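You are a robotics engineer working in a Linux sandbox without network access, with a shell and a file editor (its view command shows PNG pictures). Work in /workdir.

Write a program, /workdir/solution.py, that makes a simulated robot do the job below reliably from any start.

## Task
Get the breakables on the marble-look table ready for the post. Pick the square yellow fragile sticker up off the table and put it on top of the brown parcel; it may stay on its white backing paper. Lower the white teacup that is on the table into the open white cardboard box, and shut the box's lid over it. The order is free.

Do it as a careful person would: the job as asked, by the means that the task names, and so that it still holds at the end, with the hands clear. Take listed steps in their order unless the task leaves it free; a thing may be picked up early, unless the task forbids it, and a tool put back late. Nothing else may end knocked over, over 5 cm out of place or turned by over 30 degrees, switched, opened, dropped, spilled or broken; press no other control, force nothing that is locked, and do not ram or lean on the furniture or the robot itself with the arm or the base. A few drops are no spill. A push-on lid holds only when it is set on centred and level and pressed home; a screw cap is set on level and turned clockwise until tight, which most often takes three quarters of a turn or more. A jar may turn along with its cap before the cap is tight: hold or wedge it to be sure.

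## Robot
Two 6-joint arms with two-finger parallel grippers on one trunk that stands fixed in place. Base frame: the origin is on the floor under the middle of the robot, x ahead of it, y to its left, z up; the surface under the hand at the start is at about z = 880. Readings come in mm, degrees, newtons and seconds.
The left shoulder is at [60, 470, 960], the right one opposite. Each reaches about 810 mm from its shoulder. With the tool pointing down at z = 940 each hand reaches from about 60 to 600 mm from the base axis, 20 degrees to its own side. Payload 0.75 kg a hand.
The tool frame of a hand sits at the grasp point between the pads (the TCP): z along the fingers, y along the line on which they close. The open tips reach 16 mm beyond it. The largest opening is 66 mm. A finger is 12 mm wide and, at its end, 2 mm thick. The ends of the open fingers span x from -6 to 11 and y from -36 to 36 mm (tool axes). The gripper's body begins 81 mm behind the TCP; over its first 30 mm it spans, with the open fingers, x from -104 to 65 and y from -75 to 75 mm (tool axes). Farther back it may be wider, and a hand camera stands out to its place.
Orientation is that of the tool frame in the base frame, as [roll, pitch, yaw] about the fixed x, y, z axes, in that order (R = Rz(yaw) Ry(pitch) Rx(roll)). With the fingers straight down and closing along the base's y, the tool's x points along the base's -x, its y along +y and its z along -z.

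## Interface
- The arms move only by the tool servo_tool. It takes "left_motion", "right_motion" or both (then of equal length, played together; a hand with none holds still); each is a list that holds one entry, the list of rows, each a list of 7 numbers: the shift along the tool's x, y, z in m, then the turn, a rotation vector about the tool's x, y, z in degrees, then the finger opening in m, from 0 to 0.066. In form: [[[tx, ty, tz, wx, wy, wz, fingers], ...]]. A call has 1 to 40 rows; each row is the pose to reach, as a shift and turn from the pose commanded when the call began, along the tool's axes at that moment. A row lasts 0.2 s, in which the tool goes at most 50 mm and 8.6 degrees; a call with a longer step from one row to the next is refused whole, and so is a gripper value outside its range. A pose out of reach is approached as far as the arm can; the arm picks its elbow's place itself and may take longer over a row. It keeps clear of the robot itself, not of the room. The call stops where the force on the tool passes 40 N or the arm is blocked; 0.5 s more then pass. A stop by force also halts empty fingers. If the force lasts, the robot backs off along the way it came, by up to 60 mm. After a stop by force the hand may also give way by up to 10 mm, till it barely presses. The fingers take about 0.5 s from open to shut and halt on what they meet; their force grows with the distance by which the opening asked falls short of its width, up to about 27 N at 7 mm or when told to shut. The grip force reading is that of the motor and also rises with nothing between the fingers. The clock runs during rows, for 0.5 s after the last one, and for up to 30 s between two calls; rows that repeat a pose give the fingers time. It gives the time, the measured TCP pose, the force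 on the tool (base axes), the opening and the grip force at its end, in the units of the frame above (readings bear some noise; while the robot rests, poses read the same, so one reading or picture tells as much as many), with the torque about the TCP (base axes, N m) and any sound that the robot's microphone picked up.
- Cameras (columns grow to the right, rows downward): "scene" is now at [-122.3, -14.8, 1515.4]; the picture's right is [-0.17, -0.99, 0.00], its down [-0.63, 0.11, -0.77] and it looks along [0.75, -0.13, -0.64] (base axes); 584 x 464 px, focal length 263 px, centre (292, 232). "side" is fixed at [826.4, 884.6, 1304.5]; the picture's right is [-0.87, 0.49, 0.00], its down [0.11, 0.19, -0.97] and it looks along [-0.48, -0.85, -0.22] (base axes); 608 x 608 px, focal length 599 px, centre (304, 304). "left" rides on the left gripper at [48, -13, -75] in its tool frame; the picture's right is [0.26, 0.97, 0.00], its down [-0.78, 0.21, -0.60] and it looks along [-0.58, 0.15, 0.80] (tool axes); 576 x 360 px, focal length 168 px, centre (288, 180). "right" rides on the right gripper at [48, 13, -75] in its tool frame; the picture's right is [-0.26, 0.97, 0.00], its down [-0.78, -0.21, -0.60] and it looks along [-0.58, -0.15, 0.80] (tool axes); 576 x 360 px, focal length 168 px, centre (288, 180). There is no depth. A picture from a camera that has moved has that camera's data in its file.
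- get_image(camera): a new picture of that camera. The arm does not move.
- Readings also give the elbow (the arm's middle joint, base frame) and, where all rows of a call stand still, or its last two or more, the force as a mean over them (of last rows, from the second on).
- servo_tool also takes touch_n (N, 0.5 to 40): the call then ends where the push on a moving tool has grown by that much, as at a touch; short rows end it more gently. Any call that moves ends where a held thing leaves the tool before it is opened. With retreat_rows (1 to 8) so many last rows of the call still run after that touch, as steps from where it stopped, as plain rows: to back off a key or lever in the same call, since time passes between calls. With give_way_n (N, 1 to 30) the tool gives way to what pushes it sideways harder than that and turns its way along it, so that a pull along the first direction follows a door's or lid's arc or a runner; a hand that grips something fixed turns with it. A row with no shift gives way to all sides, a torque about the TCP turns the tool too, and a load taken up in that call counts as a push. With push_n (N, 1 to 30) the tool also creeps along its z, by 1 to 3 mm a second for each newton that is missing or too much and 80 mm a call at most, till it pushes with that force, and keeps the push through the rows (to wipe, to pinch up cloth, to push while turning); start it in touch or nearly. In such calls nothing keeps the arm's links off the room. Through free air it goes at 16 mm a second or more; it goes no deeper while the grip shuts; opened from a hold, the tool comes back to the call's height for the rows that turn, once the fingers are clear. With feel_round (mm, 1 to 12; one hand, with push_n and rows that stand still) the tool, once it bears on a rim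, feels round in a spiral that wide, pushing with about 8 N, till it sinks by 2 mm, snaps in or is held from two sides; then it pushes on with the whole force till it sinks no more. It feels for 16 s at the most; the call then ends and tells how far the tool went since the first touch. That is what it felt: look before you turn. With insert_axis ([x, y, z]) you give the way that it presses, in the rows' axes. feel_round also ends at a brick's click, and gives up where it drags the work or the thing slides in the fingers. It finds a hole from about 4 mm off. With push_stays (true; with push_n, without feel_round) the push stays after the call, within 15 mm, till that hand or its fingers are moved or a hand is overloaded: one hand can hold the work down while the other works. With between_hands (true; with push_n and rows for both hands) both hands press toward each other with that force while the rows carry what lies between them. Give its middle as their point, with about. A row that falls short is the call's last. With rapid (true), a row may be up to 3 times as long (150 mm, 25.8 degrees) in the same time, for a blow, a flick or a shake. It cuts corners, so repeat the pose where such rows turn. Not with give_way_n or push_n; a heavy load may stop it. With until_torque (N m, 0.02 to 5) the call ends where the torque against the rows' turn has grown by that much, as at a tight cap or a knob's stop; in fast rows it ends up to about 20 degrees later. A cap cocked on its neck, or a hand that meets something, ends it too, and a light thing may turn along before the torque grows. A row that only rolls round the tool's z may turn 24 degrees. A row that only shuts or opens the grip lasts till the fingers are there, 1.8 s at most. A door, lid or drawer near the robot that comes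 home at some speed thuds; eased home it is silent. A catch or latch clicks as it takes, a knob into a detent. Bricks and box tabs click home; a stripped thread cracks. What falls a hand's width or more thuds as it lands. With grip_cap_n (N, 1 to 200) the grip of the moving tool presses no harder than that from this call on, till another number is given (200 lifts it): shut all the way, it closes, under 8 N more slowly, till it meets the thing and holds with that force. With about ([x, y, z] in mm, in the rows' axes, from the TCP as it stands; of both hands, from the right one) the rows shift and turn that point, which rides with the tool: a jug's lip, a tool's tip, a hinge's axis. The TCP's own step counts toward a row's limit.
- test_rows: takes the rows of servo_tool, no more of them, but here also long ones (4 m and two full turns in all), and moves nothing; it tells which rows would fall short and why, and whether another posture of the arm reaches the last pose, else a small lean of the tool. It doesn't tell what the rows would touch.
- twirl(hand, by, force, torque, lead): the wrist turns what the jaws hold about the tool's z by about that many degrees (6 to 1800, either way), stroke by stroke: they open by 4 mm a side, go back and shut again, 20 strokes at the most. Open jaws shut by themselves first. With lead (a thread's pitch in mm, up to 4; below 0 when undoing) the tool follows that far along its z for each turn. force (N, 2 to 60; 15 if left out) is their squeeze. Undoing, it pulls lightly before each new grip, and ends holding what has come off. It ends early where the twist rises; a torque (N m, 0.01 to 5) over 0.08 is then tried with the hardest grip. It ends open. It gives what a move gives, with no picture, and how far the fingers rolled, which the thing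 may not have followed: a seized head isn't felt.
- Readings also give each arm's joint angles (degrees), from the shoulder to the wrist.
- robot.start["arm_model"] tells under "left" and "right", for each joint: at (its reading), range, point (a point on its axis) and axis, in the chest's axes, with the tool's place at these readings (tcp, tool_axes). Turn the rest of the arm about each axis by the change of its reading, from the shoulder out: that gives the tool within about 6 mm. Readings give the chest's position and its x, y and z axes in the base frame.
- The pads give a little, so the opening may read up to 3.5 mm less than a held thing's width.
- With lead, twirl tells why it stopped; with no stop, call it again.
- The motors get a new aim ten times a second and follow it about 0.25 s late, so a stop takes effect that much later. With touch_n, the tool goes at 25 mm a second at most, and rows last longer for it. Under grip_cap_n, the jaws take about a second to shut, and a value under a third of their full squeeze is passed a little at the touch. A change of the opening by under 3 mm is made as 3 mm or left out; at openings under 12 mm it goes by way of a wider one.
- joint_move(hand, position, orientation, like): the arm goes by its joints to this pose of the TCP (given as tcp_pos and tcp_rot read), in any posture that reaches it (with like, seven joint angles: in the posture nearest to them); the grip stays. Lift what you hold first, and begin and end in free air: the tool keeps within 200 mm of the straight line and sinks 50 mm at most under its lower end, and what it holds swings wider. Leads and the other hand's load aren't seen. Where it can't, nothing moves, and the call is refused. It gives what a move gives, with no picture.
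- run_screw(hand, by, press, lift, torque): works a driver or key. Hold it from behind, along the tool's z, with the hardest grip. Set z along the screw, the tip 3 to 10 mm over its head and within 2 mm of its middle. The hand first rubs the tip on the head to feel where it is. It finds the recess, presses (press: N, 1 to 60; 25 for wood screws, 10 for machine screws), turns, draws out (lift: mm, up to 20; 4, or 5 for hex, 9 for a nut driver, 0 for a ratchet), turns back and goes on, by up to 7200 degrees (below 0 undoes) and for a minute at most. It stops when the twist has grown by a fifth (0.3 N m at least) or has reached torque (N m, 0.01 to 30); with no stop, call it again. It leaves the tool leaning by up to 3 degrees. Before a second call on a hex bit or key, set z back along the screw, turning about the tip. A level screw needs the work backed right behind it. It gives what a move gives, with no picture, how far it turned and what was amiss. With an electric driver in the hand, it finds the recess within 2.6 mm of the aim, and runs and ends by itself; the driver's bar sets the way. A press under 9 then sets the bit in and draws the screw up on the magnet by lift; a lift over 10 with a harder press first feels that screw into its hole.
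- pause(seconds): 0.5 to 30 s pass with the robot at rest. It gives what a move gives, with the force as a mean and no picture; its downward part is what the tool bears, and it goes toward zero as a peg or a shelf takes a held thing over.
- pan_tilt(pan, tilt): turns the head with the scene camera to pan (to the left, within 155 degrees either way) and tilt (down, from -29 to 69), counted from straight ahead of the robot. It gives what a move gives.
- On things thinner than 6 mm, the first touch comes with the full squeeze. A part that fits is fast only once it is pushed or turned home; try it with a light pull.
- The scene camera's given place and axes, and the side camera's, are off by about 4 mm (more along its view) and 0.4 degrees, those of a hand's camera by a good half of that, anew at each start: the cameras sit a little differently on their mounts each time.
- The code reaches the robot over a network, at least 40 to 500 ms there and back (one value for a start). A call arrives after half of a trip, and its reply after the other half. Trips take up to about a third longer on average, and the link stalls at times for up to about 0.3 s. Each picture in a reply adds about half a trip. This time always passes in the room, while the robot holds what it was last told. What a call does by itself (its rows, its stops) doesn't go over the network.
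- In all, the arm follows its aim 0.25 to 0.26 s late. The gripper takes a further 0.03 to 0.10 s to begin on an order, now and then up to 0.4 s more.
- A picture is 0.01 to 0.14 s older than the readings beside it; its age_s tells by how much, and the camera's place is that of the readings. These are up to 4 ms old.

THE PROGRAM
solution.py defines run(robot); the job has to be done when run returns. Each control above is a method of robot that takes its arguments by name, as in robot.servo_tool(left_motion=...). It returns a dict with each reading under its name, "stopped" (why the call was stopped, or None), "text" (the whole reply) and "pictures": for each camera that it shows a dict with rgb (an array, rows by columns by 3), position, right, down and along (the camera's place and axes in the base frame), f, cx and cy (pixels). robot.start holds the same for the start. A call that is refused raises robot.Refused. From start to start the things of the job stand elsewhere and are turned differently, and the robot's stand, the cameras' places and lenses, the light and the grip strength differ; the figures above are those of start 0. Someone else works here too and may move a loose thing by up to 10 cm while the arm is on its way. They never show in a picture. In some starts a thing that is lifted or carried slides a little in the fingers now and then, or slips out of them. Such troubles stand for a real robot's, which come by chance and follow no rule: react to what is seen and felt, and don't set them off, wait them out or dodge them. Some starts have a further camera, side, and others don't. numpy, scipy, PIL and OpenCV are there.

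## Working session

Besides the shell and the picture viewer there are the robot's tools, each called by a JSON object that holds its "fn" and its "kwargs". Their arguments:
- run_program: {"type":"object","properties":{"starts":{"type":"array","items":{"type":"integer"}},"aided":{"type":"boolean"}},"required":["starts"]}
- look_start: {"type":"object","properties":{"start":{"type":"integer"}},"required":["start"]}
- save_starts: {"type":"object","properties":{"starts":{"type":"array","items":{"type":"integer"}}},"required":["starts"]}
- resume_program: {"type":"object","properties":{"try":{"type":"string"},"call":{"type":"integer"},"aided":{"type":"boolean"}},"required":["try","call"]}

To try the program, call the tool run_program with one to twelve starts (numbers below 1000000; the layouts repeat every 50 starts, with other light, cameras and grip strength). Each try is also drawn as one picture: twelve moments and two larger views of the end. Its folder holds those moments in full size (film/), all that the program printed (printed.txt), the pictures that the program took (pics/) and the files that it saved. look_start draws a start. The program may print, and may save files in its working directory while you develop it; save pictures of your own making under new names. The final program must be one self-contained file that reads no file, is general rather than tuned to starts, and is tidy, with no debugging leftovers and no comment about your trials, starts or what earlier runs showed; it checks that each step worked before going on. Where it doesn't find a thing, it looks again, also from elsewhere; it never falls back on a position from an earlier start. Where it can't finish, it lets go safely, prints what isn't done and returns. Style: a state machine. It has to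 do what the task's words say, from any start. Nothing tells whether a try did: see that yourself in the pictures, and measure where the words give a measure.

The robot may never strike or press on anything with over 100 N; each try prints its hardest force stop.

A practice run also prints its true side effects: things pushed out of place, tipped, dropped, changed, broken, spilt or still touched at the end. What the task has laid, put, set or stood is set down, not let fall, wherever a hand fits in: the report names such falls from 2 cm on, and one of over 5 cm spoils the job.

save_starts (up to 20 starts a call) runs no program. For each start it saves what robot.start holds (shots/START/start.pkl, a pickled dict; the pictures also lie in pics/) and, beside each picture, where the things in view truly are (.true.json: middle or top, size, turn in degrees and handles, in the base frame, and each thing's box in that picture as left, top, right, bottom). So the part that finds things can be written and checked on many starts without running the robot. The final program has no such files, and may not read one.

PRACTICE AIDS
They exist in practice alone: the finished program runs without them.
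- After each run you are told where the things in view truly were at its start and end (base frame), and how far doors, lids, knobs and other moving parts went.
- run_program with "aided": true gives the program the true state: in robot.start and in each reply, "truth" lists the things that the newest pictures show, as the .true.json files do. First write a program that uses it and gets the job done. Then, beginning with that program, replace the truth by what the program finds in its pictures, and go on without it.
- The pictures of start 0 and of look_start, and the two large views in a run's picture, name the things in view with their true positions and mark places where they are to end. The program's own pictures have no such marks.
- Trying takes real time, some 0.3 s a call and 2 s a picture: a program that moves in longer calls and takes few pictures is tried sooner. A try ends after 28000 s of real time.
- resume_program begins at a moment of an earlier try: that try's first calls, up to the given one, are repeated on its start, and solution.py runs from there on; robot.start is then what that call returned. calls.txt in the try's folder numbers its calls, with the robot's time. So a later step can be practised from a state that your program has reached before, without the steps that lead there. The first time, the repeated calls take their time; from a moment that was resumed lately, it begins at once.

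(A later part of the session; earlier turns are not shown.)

```bash
cd /workdir && cat src/arm.py src/vision.py
```

```text
# ---------------------------------------------------------------- arms

# Spheres (x, y, z, radius) that cover the hand, in the tool's frame. A finger's y counts from its pad.
FINGER_SPHERES = np.array([(x, r - 1, z, r) for z, r, xs in [
    (14, 3, (0, 5.5)), (5, 4.5, (-2, 7)), (-9, 7, (-4, 2.5, 9)), (-27, 11.5, (-7, 2.5, 12)),
    (-47, 15, (-11, 2.5, 16)), (-68, 15, (-9, 14))] for x in xs], float)
BODY_SPHERES = np.array(
    [(x, y, -91, 16) for x in (-11, 16) for y in np.linspace(-63, 63, 9)]
    + [(-84, 0, -109, 31), (-50, 0, -118, 24)]
    + [(0, 0, z, 28) for z in (-118, -140, -162, -184)], float)
FOREARM_SPHERES = np.array(
    [(0, y, z, 22) for y in (-24, 0, 24) for z in (0, -28, -56, -84)]
    + [(0, 0, z, 22) for z in np.linspace(-112, -280, 7)], float)
FINGER_OUTLINE = np.array([(17.2, 23.5, -30.7), (7.8, 0.6, 17.9), (-2.3, 0.4, 17.3), (-25.6, 6.8, -47.5)])
TIP = np.array([2.5, 0.0, 16.0])


class Arm:
    """One arm. Its joints are [yaw, shoulder, elbow, forearm roll, wrist bend, hand roll].

    Plans are made in true joint angles. These differ from the motors' readings by `offset`,
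    which the hand's camera measures, and the readings trail the command by a friction lag.
    """

    LOW = np.array([-120.0, -85.0, 0.0, -165.0, 12.0, -168.0])
    HIGH = np.array([120.0, 78.0, 160.0, 165.0, 121.0, 168.0])
    SPAN = 594.0

    def __init__(self, robot, side):
        self.robot, self.side = robot, side
        model = robot.start["arm_model"][side]
        joints = np.array(model["point"], float)
        self.shoulder = joints[1] + robot.start["chest position"]
        self.upper = np.linalg.norm(joints[3] - joints[1])
        self.fore = np.linalg.norm(joints[5] - joints[3])
        self.hand = np.linalg.norm(model["tcp"] - joints[5])
        self.offset = np.zeros(6)
        self.doubt = np.diag([0.7, 1.2, 1.5, 2.5, 2.0, 2.5]) ** 2
        self.lag_rising = np.array([0.3, 0.1, 0.5, -0.1, 0.0, 0.2])
        self.lag_falling = np.array([0.0, -1.6, 0.0, -0.3, -0.4, -0.1])
        self.read(robot.start)
        self.aim = self.reading.copy()
        self.opening = min(self.width, 66.0)
        self.load = np.zeros((0, 4))
        position, axes = self.pose()
        eye, eye_axes = camera_pose(robot.start["pictures"][side])
        self.stated_eye, self.eye_axes = (eye - position) @ axes, axes.T @ eye_axes
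        self.eye = self.stated_eye

    def read(self, reply):
        position = np.array(reply[self.side + "_tcp_pos"], float)
        axes = Rotation.from_euler("xyz", reply[self.side + "_tcp_rot"], degrees=True).as_matrix()
        self.reading = self.solve(position, axes)[0]
        self.force = np.array(reply[self.side + "_force"], float)
        self.width = reply[self.side + "_width"]
        self.text = reply["text"]

    def reading_at(self, eye, eye_axes):
        """The joint readings that go with the stated pose of the hand's camera."""
        axes = eye_axes @ self.eye_axes.T
        return self.solve(eye - axes @ self.stated_eye, axes)[0]

    @property
    def joints(self):
        return self.reading + self.offset

    def links(self, q):
        """Wrist position, forearm axes and tool axes."""
        yaw = turn("z", q[..., 0])
        forearm = yaw @ turn("y", q[..., 1] + q[..., 2]) @ turn("z", q[..., 3])
        wrist = self.shoulder + self.upper * (yaw @ turn("y", q[..., 1]))[..., 2] + self.fore * forearm[..., 2]
        return wrist, forearm, forearm @ turn("y", q[..., 4]) @ turn("z", q[..., 5])

    def pose(self, q=None):
        wrist, _, axes = self.links(self.joints if q is None else np.asarray(q))
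        return wrist + self.hand * axes[..., 2], axes

    def solve(self, position, axes):
        """Joints for a pose, and the room left to the nearest limit (mm of reach or degrees)."""
        v = position - self.hand * axes[..., 2] - self.shoulder
        span = np.linalg.norm(v, axis=-1)
        elbow = np.arccos(np.clip((span ** 2 - self.upper ** 2 - self.fore ** 2) / (2 * self.upper * self.fore), -1, 1))
        lift = np.arctan2(np.hypot(v[..., 0], v[..., 1]), v[..., 2])
        lift = lift - np.arctan2(self.fore * np.sin(elbow), self.upper + self.fore * np.cos(elbow))
        yaw, lift, elbow = bearing(v), np.degrees(lift), np.degrees(elbow)
        m = np.swapaxes(turn("z", yaw) @ turn("y", lift + elbow), -1, -2) @ axes
        q = np.stack([yaw, lift, elbow, bearing(m[..., :, 2]), np.degrees(np.arccos(np.clip(m[..., 2, 2], -1, 1))),
                      bearing(m[..., 2, :] * [-1, 1, 1])], -1)
        room = np.minimum(q - self.LOW, self.HIGH - q)[..., [0, 1, 3, 4, 5]].min(-1)
        return q, np.minimum(room, np.minimum(self.upper + self.fore - 4 - span, self.HIGH[2] - elbow))

    def leaned(self, position, axes, pivot):
        """The pose tipped about the pivot toward the shoulder just enough to be in reach; also that turn."""
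        a, b = pivot - self.shoulder, position - self.hand * axes[..., 2] - pivot
        across = unit(np.cross(a, UP))
        along, sideways = (a * b).sum(-1), (a * np.cross(across, b)).sum(-1)
        allowed = (self.SPAN ** 2 - (a * a).sum(-1) - (b * b).sum(-1)) / 2
        angle = np.arctan2(sideways, along) + np.arccos(np.clip(allowed / np.hypot(along, sideways), -1, 1))
        tip = from_vector(across * np.degrees(np.where(along > allowed, angle, 0))[..., None])
        return pivot + apply(tip, position - pivot), tip @ axes, tip

    def spheres(self, q, opening):
        """Centres and radii of the spheres that cover the +y finger, the -y finger, the hand and the forearm."""
        finger = FINGER_SPHERES + [0, opening / 2, 0, 0]
        local = np.vstack([finger, finger * [1, -1, 1, 1], BODY_SPHERES, [[*self.eye, 17]], self.load])
        wrist, forearm, axes = self.links(q)
        hand = (local[:, :3] + UP * self.hand) @ np.swapaxes(axes, -1, -2)
        arm = FOREARM_SPHERES[:, :3] @ np.swapaxes(forearm, -1, -2)
        return wrist[..., None, :] + np.concatenate([hand, arm], -2), np.r_[local[:, 3], FOREARM_SPHERES[:, 3]]

    def clearance(self, q, opening, obstacles, floor=TABLE):
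        """Least gap to the obstacles and to the floor, which the fingers alone may touch."""
        centres, radii = self.spheres(q, opening)
        gap = (centres[..., 2] - radii - floor)[..., radii > 15].min(-1)
        for obstacle in obstacles:
            gap = np.minimum(gap, (obstacle.distance(centres) - radii).min(-1))
        return gap

    def between(self, start, end, step=22.0):
        """Joint angles from start to end, at most step mm and 6 degrees of the tool apart."""
        dense = np.linspace(start, end, 13)
        position, axes = self.pose(dense)
        shift = np.linalg.norm(np.diff(position, axis=0), axis=1).max()
        angle = np.linalg.norm(to_vector(np.swapaxes(axes[:-1], 1, 2) @ axes[1:]), axis=1).max()
        count = int(np.ceil(12 * max(shift / step, angle / 5, 1e-3)))
        return np.linspace(start, end, count + 1)[1:]

    def line(self, position, axes=None, step=8.0, about=(0, 0, 0)):
        """Joint angles along which the tool's point `about` goes straight to its place in the given pose."""
        here, facing = self.pose()
        axes = facing if axes is None else axes
        spin = to_vector(facing.T @ axes)
        start, end = here + facing @ about, position + axes @ about
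        count = int(np.ceil(max(np.linalg.norm(end - start) / step, np.linalg.norm(spin) / 4, 1e-3)))
        share = np.arange(1, count + 1)[:, None] / count
        facings = facing @ from_vector(share * spin)
        path, room = self.solve(start + share * (end - start) - facings @ np.asarray(about, float), facings)
        if room.min() < -6:
            raise Setback("the %s hand cannot reach that far" % self.side)
        return path

    def follow(self, path, opening=None, hold=0, free=True, **options):
        """Run through the joint angles, leading the joints by their friction. True if stopped."""
        readings = np.vstack([self.reading, np.asarray(path) - self.offset])
        lag, aims = self.aim - self.reading, []
        turned_at, rising = self.reading.copy(), np.zeros(6)
        for reading in readings[1:]:
            moved = reading - turned_at
            going = np.abs(moved) > 0.06
            rising = np.where(going, np.sign(moved), rising)
            turned_at = np.where(going, reading, turned_at)
            lag = np.where(rising > 0, self.lag_rising, np.where(rising < 0, self.lag_falling, lag))
            aims.append(reading + lag)
        openings = np.linspace(self.opening, self.opening if opening is None else opening, len(aims) + 1)[1:]
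        before = self.reading
        stopped = self.command(aims + aims[-1:] * hold, list(openings) + [openings[-1]] * hold, **options)
        if free and not stopped:
            sliding = (self.reading - before) * rising > 0.15
            error = self.aim - self.reading - np.where(rising > 0, self.lag_rising, self.lag_falling)
            change = np.clip(np.where(sliding, error, 0), -1.5, 1.5)
            self.lag_rising += change * np.where(rising > 0, 1, 0.7)
            self.lag_falling += change * np.where(rising < 0, 1, 0.7)
        return stopped

    def command(self, aims, openings, **options):
        """Send joint aims as rows, split where a step is too long for one row. True if stopped."""
        steps, last = [], self.aim
        for aim, opening in zip(aims, openings):
            (p0, p1), (r0, r1) = self.pose([last, aim])
            parts = int(max(np.linalg.norm(p1 - p0) / 42, np.linalg.norm(to_vector(r0.T @ r1)) / 7.5)) + 1
            steps += [(q, opening) for q in np.linspace(last, aim, parts + 1)[1:]]
            last = aim
        for first in range(0, len(steps), 40):
            chunk = steps[first:first + 40]
            origin, frame = self.pose(self.aim)
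            positions, axes = self.pose([q for q, _ in chunk])
            rows = np.column_stack([(positions - origin) @ frame / 1000, to_vector(frame.T @ axes),
                                    np.clip([w / 1000 for _, w in chunk], 0, 0.066)])
            reply = self.robot.servo_tool(**{self.side + "_motion": [rows.tolist()]}, **options)
            self.read(reply)
            if reply["stopped"]:
                self.aim, self.opening = self.aim_after_stop(chunk)
                return True
            self.aim, self.opening = chunk[-1]
        return False

    def aim_after_stop(self, chunk):
        """After a stop the command lies on the rows' way, as far along as the tool got."""
        way = np.vstack([np.linspace(a, b, 20) for a, b in
                         zip([self.aim] + [q for q, _ in chunk], [q for q, _ in chunk])])
        nearest = np.linalg.norm(self.pose(way)[0] - self.pose(self.reading)[0], axis=1).argmin()
        return way[nearest], chunk[nearest // 20][1]

    def grip(self, opening, hold=3, **options):
        self.command([self.aim] * (hold + 1), [opening] * (hold + 1), **options)

    def move(self, position, axes=None, opening=None, step=8.0, tolerance=2.0, **options):
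        """Go straight to a pose in free air and correct until the tool is there."""
        axes = self.pose()[1] if axes is None else axes
        for _ in range(4):
            if self.follow(self.line(position, axes, step), opening, **options):
                raise Setback("the %s hand met something on its way" % self.side)
            if np.linalg.norm(self.pose()[0] - position) < tolerance:
                break

    def sink(self, pose_at, goal, slack=13.0, stride=12.0):
        """Lower the tool along pose_at(height) to the goal's height, or till it is held up. Returns its height.

        Friction swamps the force reading, so a touch is told by how far the tool trails its aim.
        """
        asked = self.pose()[0][2] - pose_at(0)[0][2]
        trailing = 0.0
        while asked + trailing > goal + 1 and trailing < slack:
            step = np.clip((asked + trailing - goal) / 2, 3, stride)
            stopped = self.follow([self.solve(*pose_at(asked - share * step))[0] for share in (0.33, 0.67, 1)], free=False)
            asked -= step
            trailing = self.pose()[0][2] - pose_at(asked)[0][2]
            if stopped:
                break
        return asked + trailing

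    def relax(self):
        """Stop pressing: aim where the joints' friction alone holds the arm."""
        self.command([self.reading + 0.7 * self.lag_rising + 0.3 * self.lag_falling], [self.opening])

    def shifted(self, q, shift):
        """Joint angles that hold the hand elsewhere, and lean it where the reach demands that."""
        position, axes = self.pose(q)
        return np.clip(self.solve(*self.leaned(position + shift, axes, position + shift)[:2])[0], self.LOW, self.HIGH)

    def route(self, goal, opening, obstacles):
        """A clear way to the goal's joint angles: straight, over the things, or first out from under one."""
        def gaps(path):
            return np.minimum(self.clearance(path, opening, obstacles), self.pose(path)[0][:, 2] - TABLE - 25)

        def way_out(q, aside, height):
            return [q] + [self.shifted(q, shift) for shift in (aside, aside + height * UP) if np.any(shift)]

        ends = np.array([self.joints, goal])
        least = min(*gaps(ends), 25) - 3
        asides = 50 * heading(np.arange(0, 360, 60)) + 25 * UP
        best = -np.inf, -np.inf, None
        for first, last in [(0, 0)] + [(aside, 0) for aside in asides] + [(0, aside) for aside in asides]:
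            for up, down in sorted(itertools.product((0, 40, 80, 130, 190, 260), repeat=2), key=sum):
                corners = way_out(ends[0], first, up) + way_out(goal, last, down)[::-1]
                path = np.vstack([self.between(a, b) for a, b in zip(corners, corners[1:])])
                gap = gaps(path)
                from_ends = np.linalg.norm(self.pose(path)[0][:, None] - self.pose(ends)[0], axis=2).min(1)
                spare = (gap - np.minimum(50, least + 0.3 * from_ends)).min()
                if spare >= 0:
                    return path
                if spare > best[0] + 2:
                    best = spare, gap.min(), path
            if best[1] >= min(least, 15):
                break
        if best[1] < min(least, 3):
            raise Setback("no clear way for the %s arm" % self.side)
        return best[2]

    def travel(self, goal, obstacles, opening=None):
        if self.follow(self.route(goal, max(opening or 0, self.opening), obstacles), opening):
            raise Setback("the %s arm met something on its way" % self.side)


# ---------------------------------------------------------------- vision

def camera_pose(picture):
    axes = np.column_stack([picture["right"], picture["down"], picture["along"]])
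    return np.array(picture["position"], float), Rotation.from_matrix(axes).as_matrix()


def sample(image, pixels, order=1):
    return map_coordinates(image, [pixels[..., 1], pixels[..., 0]], order=order)


def edge_field(channels):
    """Per pixel, a complex number: twice the direction across the edge, and a strength up to 1."""
    total = 0
    for channel in channels:
        slope = cv2.Sobel(channel, cv2.CV_32F, 1, 0) + 1j * cv2.Sobel(channel, cv2.CV_32F, 0, 1)
        total = total + (slope / (np.median(np.abs(slope)) + 1e-3)) ** 2
    return total / (cv2.dilate(np.abs(total), np.ones((5, 5))) + 8)


def evidence(field, pixels, normal, reach):
    """How strongly edges of the right direction respond at these distances across the edgels."""
    across = np.stack([normal.real, normal.imag], -1)
    found = sample(field, pixels[:, None] + reach[:, None] * across[:, None])
    return np.maximum(2.5 * (found * np.conj(normal[:, None]) ** 2).real - 1.5 * np.abs(found), 0)


class View:
    """A picture, where its camera was, and which of its pixels the robot itself does not cover."""

    def __init__(self, picture, holder=None):
        self.holder = holder
        self.focal, self.middle = picture["f"], np.array([picture["cx"], picture["cy"]]) - 0.5
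        self.fixed_pose = camera_pose(picture)
        self.reading = holder.reading_at(*self.fixed_pose) if holder else None
        rgb = cv2.GaussianBlur(picture["rgb"].astype(np.float32), (0, 0), 0.6)
        rgb /= np.median(rgb[rgb[..., 2] >= np.percentile(rgb[..., 2], 65)], axis=0)
        red, blue, self.grey = rgb[..., 0], rgb[..., 2], rgb.mean(2)
        self.warmth = (red - blue) / (red + blue + 0.15)
        self.fields = {"all": edge_field([self.grey, cv2.GaussianBlur(red - blue, (0, 0), 0.7)]),
                       "warm": edge_field([np.clip(self.warmth, 0.1, 0.7) + self.warmth / 8])}
        self.free = np.ones_like(self.grey)

    def pose(self, change=0):
        """Position and axes of the camera; `change` is added to the joint offsets of the arm that holds it."""
        if not self.holder:
            return self.fixed_pose
        position, axes = self.holder.pose(self.reading + self.holder.offset + change)
        return position + axes @ self.holder.eye, axes @ self.holder.eye_axes

    def cover(self, centres, radii):
        """Mark the pixels in front of which these spheres stand."""
        height, width = self.grey.shape
        rows, columns = np.mgrid[1:height:3, 1:width:3]
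        rays = unit(np.dstack([columns - self.middle[0], rows - self.middle[1], np.full(rows.shape, self.focal)]))
        covered = np.zeros(rows.shape, bool)
        for centre, radius in zip(self.relative(centres), radii):
            if centre @ centre > radius ** 2:
                covered |= rays @ centre > np.sqrt(centre @ centre - radius ** 2)
        self.free *= cv2.resize((~covered).astype(np.float32), (width, height)) > 0.9

    def relative(self, points, change=0):
        position, axes = self.pose(change)
        return (points - position) @ axes

    def pixels(self, relative):
        return relative[..., :2] / np.maximum(relative[..., 2:], 1e-3) * self.focal + self.middle

    def project(self, relative_edgels):
        """Pixels of the edgels, and their normals in the picture as complex numbers."""
        pixels = self.pixels(relative_edgels)
        step = pixels[..., 1, :] - pixels[..., 0, :]
        normal = step[..., 1] - 1j * step[..., 0]
        return pixels[..., 0, :], normal / (np.abs(normal) + 1e-9)

    def shows(self, points, change=0):
        return sample(self.free, self.pixels(self.relative(points, change)), 0) > 0

    def align(self, channel, model, x, prior, widths, weight=30):
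        """Move the unknowns x until model's edgels lie on the picture's edges, searching ever less widely.

        prior is the information matrix of x about 0, and the edgels count as at most `weight`
        independent measurements. Returns x and its information matrix.
        """
        field = self.fields[channel] * self.free
        for width in np.repeat(widths, 3):
            pixels, normal = self.project(model(x))
            reach = np.arange(-2.5 * width - 1, 2.5 * width + 1.01, 0.5)
            weights = evidence(field, pixels, normal, reach) ** 2 * np.exp(-0.5 * (reach / width) ** 2)
            mass = weights.sum(1) + 1e-9
            miss = 1.3 * weights @ reach / mass
            trust = mass / (mass + 0.3) / (0.6 + 0.5 * width) ** 2 * min(weight / len(mass), 1)
            moved = np.array([self.pixels(model(x + nudge)[:, 0]) - pixels for nudge in np.eye(len(x)) * 0.05])
            slopes = (moved[..., 0] * normal.real + moved[..., 1] * normal.imag) / 0.05
            information = slopes * trust @ slopes.T + prior
            x = x + np.linalg.solve(information, slopes * trust @ miss - prior @ x)
        return x, information

    def support(self, channel, relative_edgels):
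        """Per edgel, from 0 to 1, whether the picture has an edge there."""
        pixels, normal = self.project(relative_edgels)
        found = evidence(self.fields[channel], pixels, normal, np.array([-1.0, 0.0, 1.0]))
        return np.minimum(2 * found.max(1), 1)

    def colour(self, thing):
        """1 where a pixel has the thing's colour, 0 where it has not, and in between where it is covered."""
        right = (self.warmth > thing.warmth[0]) & (self.warmth < thing.warmth[1]) & (self.grey > 0.18)
        return np.where(self.free > 0, right, 0.5).astype(np.float32)
```

```bash
cd /workdir && cat src/world.py src/plan.py
```

```text
class Sighting:
    """A thing's model fitted to one view. A hand's camera also yields a change of its arm's offsets."""

    def __init__(self, view, thing, guess, others, calibrating=False):
        self.view, self.thing, self.others = view, thing, others
        self.guess = np.array(guess, float)
        self.prior = np.diag(np.array([20, 20, 12 if thing.period > 1 else 1e-3]) ** -2.0)
        if calibrating:
            self.prior = block_diag(self.prior, np.linalg.inv(view.holder.doubt))
        self.x, self.information = np.zeros(len(self.prior)), self.prior

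    @property
    def place(self):
        return self.guess + self.x[:3]

    @property
    def change(self):
        return self.x[3:] if len(self.x) > 3 else 0

    def relative(self, points, x=None):
        x = self.x if x is None else x
        return self.view.relative(on_table(self.guess + x[:3], points + self.thing.lift * UP), x[3:] if len(x) > 3 else 0)

    def visible(self, edges):
        """Those of the edges that nothing hides, and their share of all."""
        eye = self.view.pose(self.change)[0]
        edgels = edges(in_frame(self.place, eye - self.thing.lift * UP))
        points = on_table(self.place, edgels[:, 0] + self.thing.lift * UP)
        seen = self.view.shows(points, self.change)
        for obstacle in self.others:
            seen &= ~obstacle.hides(eye, points)
        return edgels[seen], seen.mean()

    def support(self, edgels):
        return self.view.support(self.thing.channel, self.relative(edgels)).sum() / (len(edgels) + 2)

    def fit(self, *stages):
        for widths in stages:
            edgels = self.visible(self.thing.edges)[0]
            if len(edgels) > 8:
                self.x, self.information = self.view.align(
                    self.thing.channel, lambda x: self.relative(edgels, x), self.x, self.prior, widths, self.thing.weight)
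        edgels, self.share = self.visible(self.thing.edges)
        coloured = sample(self.view.colour(self.thing), self.view.pixels(self.relative(self.thing.spots)), 0)
        self.score = self.support(edgels) * min(0.55 + 1.1 * self.share, 1) * min(0.55 + coloured.mean(), 1)
        return self


def guesses(view, thing, low, high, count):
    """The places between two corners on the table at which the thing's edges and colour fit best."""
    eye, axes = view.pose()
    distance = np.linalg.norm(on_table([*(low + high) / 2, 0]) - eye)
    step = 5.0 if thing.period == 1 else 7.0
    field = view.fields[thing.channel] * view.free
    field = gaussian_filter(field, 0.5 * step * view.focal / distance).astype(np.complex64)
    colour = view.colour(thing)
    half = max(int(distance / 9 / step), 5)
    patch = step * np.arange(-half, half + 1)
    shifts = np.column_stack(combinations(patch, patch, 0))
    size = np.array(colour.shape[::-1]) - 1

    def spread_out(relative):
        pixels = view.pixels((relative + (shifts @ axes)[:, None]).astype(np.float32))
        columns, rows = np.clip(pixels + 0.5, 0, size).astype(int).T
        return rows.T, columns.T

    found = []
    centres = [np.arange(a + patch[-1], b + patch[-1], len(patch) * step) for a, b in zip(low, high)]
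    for x, y, yaw in zip(*combinations(*centres, np.arange(0, thing.period, thing.yaw_step))):
        place = np.array([x, y, yaw])
        coloured = colour[spread_out(view.relative(on_table(place, thing.spots + thing.lift * UP)))].mean(1)
        if coloured.max() > 0.3:
            edgels = thing.edges(in_frame(place, eye - thing.lift * UP)) + thing.lift * UP
            relative = view.relative(on_table(place, edgels[::max(len(edgels) // 40, 1)]))
            score = (field[spread_out(relative[:, 0])] @ np.conj(view.project(relative)[1]) ** 2).real
            score *= np.minimum(coloured + 0.2, 1) / len(relative)
            found += [(score[i], *(place + shifts[i])) for i in np.argsort(-score)[:12]]
    best = []
    for _, *place in sorted(found, reverse=True):
        if all(np.hypot(*(place - b)[:2]) > 18 or abs(wrap(place[2] - b[2], thing.period)) > 15 for b in best):
            best.append(np.array(place))
            if len(best) == count:
                break
    return best


def apart(thing, place, other):
    """How far two places of a thing differ, in mm at its rim."""
    return np.hypot(*(place - other)[:2]) + abs(wrap(place[2] - other[2], thing.period)) * 1.2


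class World:
    """The things on the table, and the looking that keeps their places up to date."""

    SURE, LIKELY = 0.72, 0.58

    def __init__(self, robot, arms):
        self.robot, self.arms = robot, arms
        self.things = [Parcel(), Box(), Tape(), Cup(), Sticker()]
        self.parcel, self.box, self.tape, self.cup, self.sticker = self.things
        self.held = None
        for arm in arms:
            self.calibrate_eye(arm)

    def calibrate_eye(self, arm):
        """Find where the camera truly sits on the hand, from the outline of the fingers."""
        view = View(self.robot.start["pictures"][arm.side], arm)
        finger = polyline(FINGER_OUTLINE + [0, arm.width / 2, 0], 3)
        edgels = np.concatenate([finger, finger * [1, -1, 1]]) - arm.eye
        shift = view.align("all", lambda x: (edgels - x) @ arm.eye_axes, np.zeros(3), np.eye(3) / 9, (8, 4, 2, 1))[0]
        if view.support("all", (edgels - shift) @ arm.eye_axes).mean() > self.SURE:
            arm.eye = arm.eye + shift

    def obstacles(self, *without):
        return [solid for thing in self.things if thing not in without + (self.held,) for solid in thing.obstacles()]

    def view(self, arm=None):
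        camera = arm.side if arm else "scene"
        view = View(self.robot.get_image(camera=camera)["pictures"][camera], arm)
        for each in self.arms:
            centres, radii = each.spheres(each.joints, each.width)
            view.cover(centres, radii + (1.5 if each is arm else 7))
        return view

    def search(self, view, thing, area, calibrating=False):
        others = self.obstacles(thing)
        wide = (4, 2) if calibrating else (2,)
        sightings = [Sighting(view, thing, guess, others, calibrating).fit(wide, (1,))
                     for guess in guesses(view, thing, *area, 8)]
        return max(sightings, key=lambda sighting: sighting.score, default=None)

    def sight(self, view, thing, calibrating=False):
        """The thing in this view: where it was, else near there, else anywhere. None if it is not seen."""
        best, areas = None, [WORK_AREA]
        if thing.place is not None:
            best = Sighting(view, thing, thing.place, self.obstacles(thing), calibrating).fit((6, 3), (1.5, 1))
            if best.share < 0.3 and not calibrating:
                return None
            areas = [thing.place[:2] + [[-130], [130]]] + ([] if view.holder else areas)
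        for area in areas:
            if best is None or best.score < self.SURE:
                found = self.search(view, thing, area, calibrating)
                if found and (best is None or found.score > best.score + 0.04):
                    best = found
        return best if best and best.score > self.LIKELY else None

    def survey(self):
        """Look with the head camera, which is too rough to notice small shifts. Returns the things seen."""
        view, seen = self.view(), []
        for thing in self.things:
            sighting = None if thing is self.held else self.sight(view, thing)
            if sighting:
                seen.append(thing)
                if thing.place is None or apart(thing, thing.place, sighting.place) > 35:
                    thing.place = sighting.place
        return seen

    def inspect(self, arm, target):
        """Look closely at the target and what stands round it. Returns the target's sighting, or None."""
        view = self.view(arm)
        if target is self.box and not self.held:
            self.gauge_lid(view)
        sighting = self.sight(view, target, calibrating=True)
        if not sighting:
            return None
        target.place = sighting.place
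        arm.offset = arm.offset + sighting.change
        arm.doubt = np.linalg.inv(sighting.information)[3:, 3:] + np.eye(6) * 0.3 ** 2
        for thing in self.things:
            if thing not in (target, self.held) and thing.place is not None:
                distance = np.hypot(*(thing.place - target.place)[:2])
                other = self.sight(view, thing) if distance < 330 else None
                if other and other.score > self.SURE and (distance < 210 or apart(thing, thing.place, other.place) > 40):
                    thing.place = other.place
        return Sighting(view, target, target.place, sighting.others)

    def gauge_lid(self, view):
        """Turn the model's lid to the angle that fits the view best."""
        box, expected = self.box, self.box.lid
        scores = {expected: self.LIKELY}
        for box.lid in np.arange(0.0, 116.0, 3.0):
            sighting = Sighting(view, box, box.place, self.obstacles(box, self.cup), bool(view.holder)).fit((4,), (2, 1))
            scores[box.lid] = max(sighting.score - abs(box.lid - expected) / 1500, scores.get(box.lid, 0))
        box.lid = max(scores, key=scores.get)

    def handle_votes(self, sighting, yaws):
        """For each direction, how well the view shows both flanks and the tip of the cup's handle there."""
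        votes = []
        for sighting.guess[2] in yaws:
            relative = sighting.relative(sighting.visible(self.cup.handle_edges)[0])
            normal, support = sighting.view.project(relative)[1], sighting.view.support("all", relative)
            part = np.digitize(np.angle(normal * np.conj(normal.sum()), deg=True), (-45, 45))
            shares = np.bincount(part, support, 3) / (np.bincount(part, minlength=3) + 1)
            votes.append(np.cbrt(np.prod(shares + 0.1)))
        return maximum_filter(votes, 3, mode="wrap") + 0.1 * np.array(votes)
# ---------------------------------------------------------------- planning

def best_index(merit, complaint):
    if not len(merit) or not np.isfinite(merit.max()):
        raise Setback(complaint)
    return merit.argmax()


def judge_poses(arm, poses, opening, obstacles, **options):
    """Least joint room and least clearance along rows of poses (position, axes), per candidate."""
    room = np.min([arm.solve(*pose)[1] for pose in poses], axis=0)
    gap = np.full(len(room), -np.inf)
    within = room > 0
    gap[within] = np.min([arm.clearance(arm.solve(position[within], axes[within])[0], opening, obstacles, **options)
                          for position, axes in poses], axis=0) if within.any() else 0
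    return room, gap


def plan_look(arm, world, thing, distance, tried):
    """Joint angles from which the hand's camera sees the thing well, and otherwise than from those tried."""
    centre = on_table(thing.place, thing.spots.mean(0) + thing.lift * UP)
    lean, tilt, roll, stretch, aside = combinations(np.arange(-60, 61, 30), (0, 15, 30, 45), np.arange(-180, 180, 30),
                                                    (1, 1.25), (-0.6, 0.6) if world.held else (0,))
    axes = leaning(bearing(centre - arm.shoulder) + lean, tilt, roll)
    sight_line = unit(np.array([-0.2, 0, 1]) + aside[:, None] * [0, 1, 0])
    position = centre - apply(axes, arm.eye + distance * stretch[:, None] * sight_line)
    room, gap = judge_poses(arm, [(position, axes)], 66, world.obstacles())
    q = arm.solve(position, axes)[0]
    merit = np.minimum(gap, 50) + np.minimum(room, 10) - 0.3 * tilt - 30 * stretch - 0.1 * abs(q - arm.joints).max(1)
    for other_position, other_axes in map(arm.pose, tried):
        spin = np.linalg.norm(to_vector(other_axes.T @ axes), axis=1)
        merit -= 0.4 * np.maximum(90 - spin, 0) + 0.2 * np.maximum(90 - np.linalg.norm(position - other_position, axis=1), 0)
    merit[gap < 15] = -np.inf
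    view = View(arm.robot.start["pictures"][arm.side], arm)
    view.cover(*arm.spheres(view.reading + arm.offset, arm.width if world.held else 66))
    for i in np.argsort(-merit)[:120]:
        eye = position[i] + axes[i] @ arm.eye
        points = on_table(thing.place, thing.edges(in_frame(thing.place, eye))[:, 0] + thing.lift * UP)
        seen = view.shows(points, q[i] - view.reading - arm.offset)
        for solid in world.obstacles(thing):
            seen &= ~solid.hides(eye, points)
        merit[i] += 1000 + 70 * seen.mean() - 60 * thing.awkward(in_frame(thing.place, eye))
    return q[best_index(merit, "no place to look at the %s from" % thing.name)]


CUP_OPENING, CUP_RELEASE, CUP_HOVER, CUP_CARRY = 30.0, 16.0, 62.0, 105.0


def rim_grips():
    """Ways to pinch the cup's wall: the tool's position and axes in the cup's frame, and its tilt."""
    angle, tilt, roll = combinations(np.arange(60, 301, 20), (0, -12, 12, -24, 24, -36, 36), (0, 180))
    axes = turn("z", angle) @ turn("y", 3) @ leaning(90, tilt, roll)
    at_rim = (CUP_RADIUS - 2.2) * heading(angle) + CUP_HEIGHT * UP
    return at_rim + apply(axes, 25 * UP - TIP), axes, abs(tilt)


def cup_spheres():
    rings = [circle(radius - size, z, np.arange(0, 360, 30))[:, 0] for radius, z, size in ((43, 52, 14), (39, 26, 16))]
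    centres = np.vstack(rings + [[(0, 0, 22), (58, 0, 44), (55, 0, 28)]])
    return np.column_stack([centres, [14] * 12 + [16] * 12 + [22, 11, 10]])


def holding(arm, foot, yaw, grip):
    """The tool's pose that holds the cup's foot there, and the cup's axes: it leans where the reach is short."""
    spin = turn("z", yaw)
    position, axes, tip = arm.leaned(foot + apply(spin, grip[0]), spin @ grip[1], foot)
    return position, axes, tip @ spin


def plan_setting_down(arm, world, grips):
    """For each grip, the best place of the cup in the box (in the box's frame) and its merit."""
    box, spheres, obstacles = world.box, cup_spheres(), world.obstacles(world.cup)
    spots = np.column_stack(combinations((0, -9, 9), (0, -5), np.arange(0, 360, 15)))
    spots = spots[abs(wrap(spots[:, 2], 180)) <= 60]
    grip, spot = combinations(np.arange(len(grips[0])), np.arange(len(spots)))
    merit, gap = np.zeros(len(grip)), np.full(len(grip), 30.0)
    for height, most_lean in ((0, 15), (CUP_CARRY / 2, 25), (CUP_CARRY, 35)):
        live = np.flatnonzero(gap > 3)
        foot = on_table(box.place, spots[spot[live]] * [1, 1, 0] + (WALL + height) * UP)
        position, axes, cup_axes = holding(arm, foot, box.place[2] + spots[spot[live], 2], [g[grip[live]] for g in grips])
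        lean = np.degrees(np.arccos(np.clip(cup_axes[:, 2, 2], -1, 1)))
        room, hand_gap = judge_poses(arm, [(position, axes)], CUP_RELEASE, obstacles)
        centres = foot[:, None] + spheres[:, :3] @ np.swapaxes(cup_axes, 1, 2)
        cup_gap = np.min([(solid.distance(centres) - spheres[:, 3]).min(1) for solid in box.obstacles()], axis=0)
        gap[live] = np.where(lean < most_lean, np.min([gap[live], hand_gap, cup_gap], axis=0), -np.inf)
        merit[live] += 0.13 * np.minimum(room, 8) + 0.03 * np.clip(hand_gap, 0, 30) - 2 * lean / most_lean
    merit = np.where(gap > 3, merit + gap, -np.inf).reshape(-1, len(spots))
    return spots[merit.argmax(1)], merit.max(1)


def plan_cup_grip(arm, world):
    """A grip that takes the cup where it stands and can also set it down in the box."""
    grip_position, grip_axes, tilt = rim_grips()
    position, axes = on_table(world.cup.place, grip_position), turn("z", world.cup.place[2]) @ grip_axes
    poses = [(position + height * UP, axes) for height in (0, CUP_HOVER)]
    room, gap = judge_poses(arm, poses, CUP_OPENING, world.obstacles(world.cup))
    merit = 0.3 * np.minimum(gap, 35) + 0.4 * np.minimum(room, 10) - 0.12 * tilt
    merit -= 0.008 * abs(arm.solve(position, axes)[0] - arm.joints).max(1)
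    usable = np.flatnonzero(gap > 5)
    if not len(usable):
        raise Setback("no room to take the cup")
    merit = merit[usable] + plan_setting_down(arm, world, (grip_position[usable], grip_axes[usable]))[1]
    best = usable[best_index(merit, "no grip brings the cup into the box")]
    return grip_position[best], grip_axes[best], merit.max()


class Stroke:
    """A push on the back of the lid with a fixed turn of the tool; its members may hold many candidates.

    Either the shut fingers push, or one of the open fingers while the other passes under the lid.
    """

    LEAD, BACK_OFF, OVERHANG = 11.0, 55.0, 28.0

    def __init__(self, box, axes, spot, side):
        self.box, self.axes, self.spot, self.side = box, axes, spot, side
        self.opening = 66.0 * abs(side)
        mirrors = [side] if side else [1, -1]
        self.pushers = np.vstack([FINGER_SPHERES * [1, m, 1, 1] for m in mirrors]) - [*TIP, 0]
        self.tip = TIP + [0, side * self.opening / 2, 0]

    def pick(self, index):
        return Stroke(self.box, self.axes[index], self.spot[index], self.side)

    def standoff(self, angle):
        """How far the tip is off the lid's back when some part of the pushing fingers touches it."""
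        lid_axes = turn("z", self.box.place[2]) @ turn("x", -angle) * [1, -1, 1]
        centres = self.spot[..., None, :] + self.pushers[:, :3] @ np.swapaxes(self.axes, -1, -2) @ lid_axes
        beyond = np.maximum(abs(centres[..., :2] - [0, LID_LENGTH / 2]) - [BOX[0] / 2, LID_LENGTH / 2], 0)
        reach = self.pushers[:, 3] ** 2 - (beyond ** 2).sum(-1)
        return np.where(reach > 0, np.sqrt(abs(reach)) - centres[..., 2], 0).max(-1) + WALL - 1

    def pose(self, angle, back=0.0, touching=None):
        """The tool's pose at that angle of the lid, drawn back along the fingers."""
        spot = self.spot + self.standoff(angle if touching is None else touching)[..., None] * UP
        return on_table(self.box.place, on_lid(angle, spot)) - apply(self.axes, self.tip + back * UP), self.axes

    def clear_of(self, angle, back=0.0):
        return self.pose(angle + self.LEAD, back, angle)


def judge_strokes(arm, world, strokes, start, end):
    """The best of the strokes that turn the lid from start to end, and its merit."""
    box = world.box
    fixed = world.obstacles(box) + [wall.placed(box.place) for wall in box.walls()]
    pushing = [(angle, None) for angle in np.linspace(end, start, int((start - end) / 16) + 2)]
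    stages = pushing[-1:] + pushing[:-1] + [(angle, back) for angle in (start, end) for back in (0, 28, Stroke.BACK_OFF)]
    gap, merit, last = np.full(len(strokes.axes), 24.0), np.zeros(len(strokes.axes)), None
    for angle, back in stages:
        q, room = arm.solve(*(strokes.pose(angle) if back is None else strokes.clear_of(angle, back)))
        keep = (room > 3) & (strokes.standoff(angle) < Stroke.OVERHANG)
        strokes, q, room, gap, merit = strokes.pick(keep), q[keep], room[keep], gap[keep], merit[keep]
        if not len(q):
            return None, -np.inf
        centres, radii = arm.spheres(q, strokes.opening)
        idle = ~np.isin(np.arange(len(radii)) // len(FINGER_SPHERES), {0: (0, 1), 1: 0, -1: 1}[strokes.side])
        to_lid = np.min([part.placed(box.place).distance(centres) for part in box.lid_parts(angle)], axis=0) - radii
        to_rest = np.min([solid.distance(centres) for solid in fixed] + [centres[..., 2] - TABLE], axis=0) - radii
        gap = np.minimum(gap, np.minimum(to_lid, to_rest)[:, idle].min(1))
        if back is not None:
            gap = np.minimum(gap, to_lid.min(1) + 6)
        merit += (0.3 * np.minimum(room, 12) - 0.15 * strokes.standoff(angle)) / len(stages)
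        keep = np.argsort(-gap - merit * len(stages))[:1500]
        keep = keep[gap[keep] > 5]
        strokes, gap, merit = strokes.pick(keep), gap[keep], merit[keep]
    if not len(gap):
        return None, -np.inf
    merit += gap - 0.03 * abs(strokes.spot[:, 0]) - 3 * (1 + strokes.axes[:, 2, 2])
    return strokes.pick(merit.argmax()), merit.max()


def plan_stroke(arms, world):
    """An arm (rather the first), its stroke, and the lid's angle after it: 0 if one stroke does that well."""
    box, options = world.box, []
    middle, rim = [(0, 118, 0), (45, 118, 0), (-45, 118, 0)], [(u, v, 0) for u in (64, -64) for v in (118, 90, 65)]
    for end, sides, spots, fine in ((0, [0], middle, 30), (45, [0, 1, -1], middle + rim, 15), (70, [0, 1, -1], rim, 15)):
        azimuth, tilt, roll, spot = combinations(np.arange(0, 360, fine), np.arange(10, 71, 12), np.arange(0, 360, fine),
                                                 np.arange(len(spots)))
        for arm, side in itertools.product(arms, sides):
            if end == 0 or end < box.lid - 15:
                strokes = Stroke(box, leaning(azimuth, tilt, roll), np.array(spots, float)[spot], side)
                stroke, merit = judge_strokes(arm, world, strokes, box.lid, end)
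                options.append((merit - end / 20 - 3 * arms.index(arm), arm, stroke, end))
        best = max(options, key=lambda option: option[0])
        if best[0] > 18:
            break
    if not best[2]:
        raise Setback("no way to push the lid")
    return best[1:]
```

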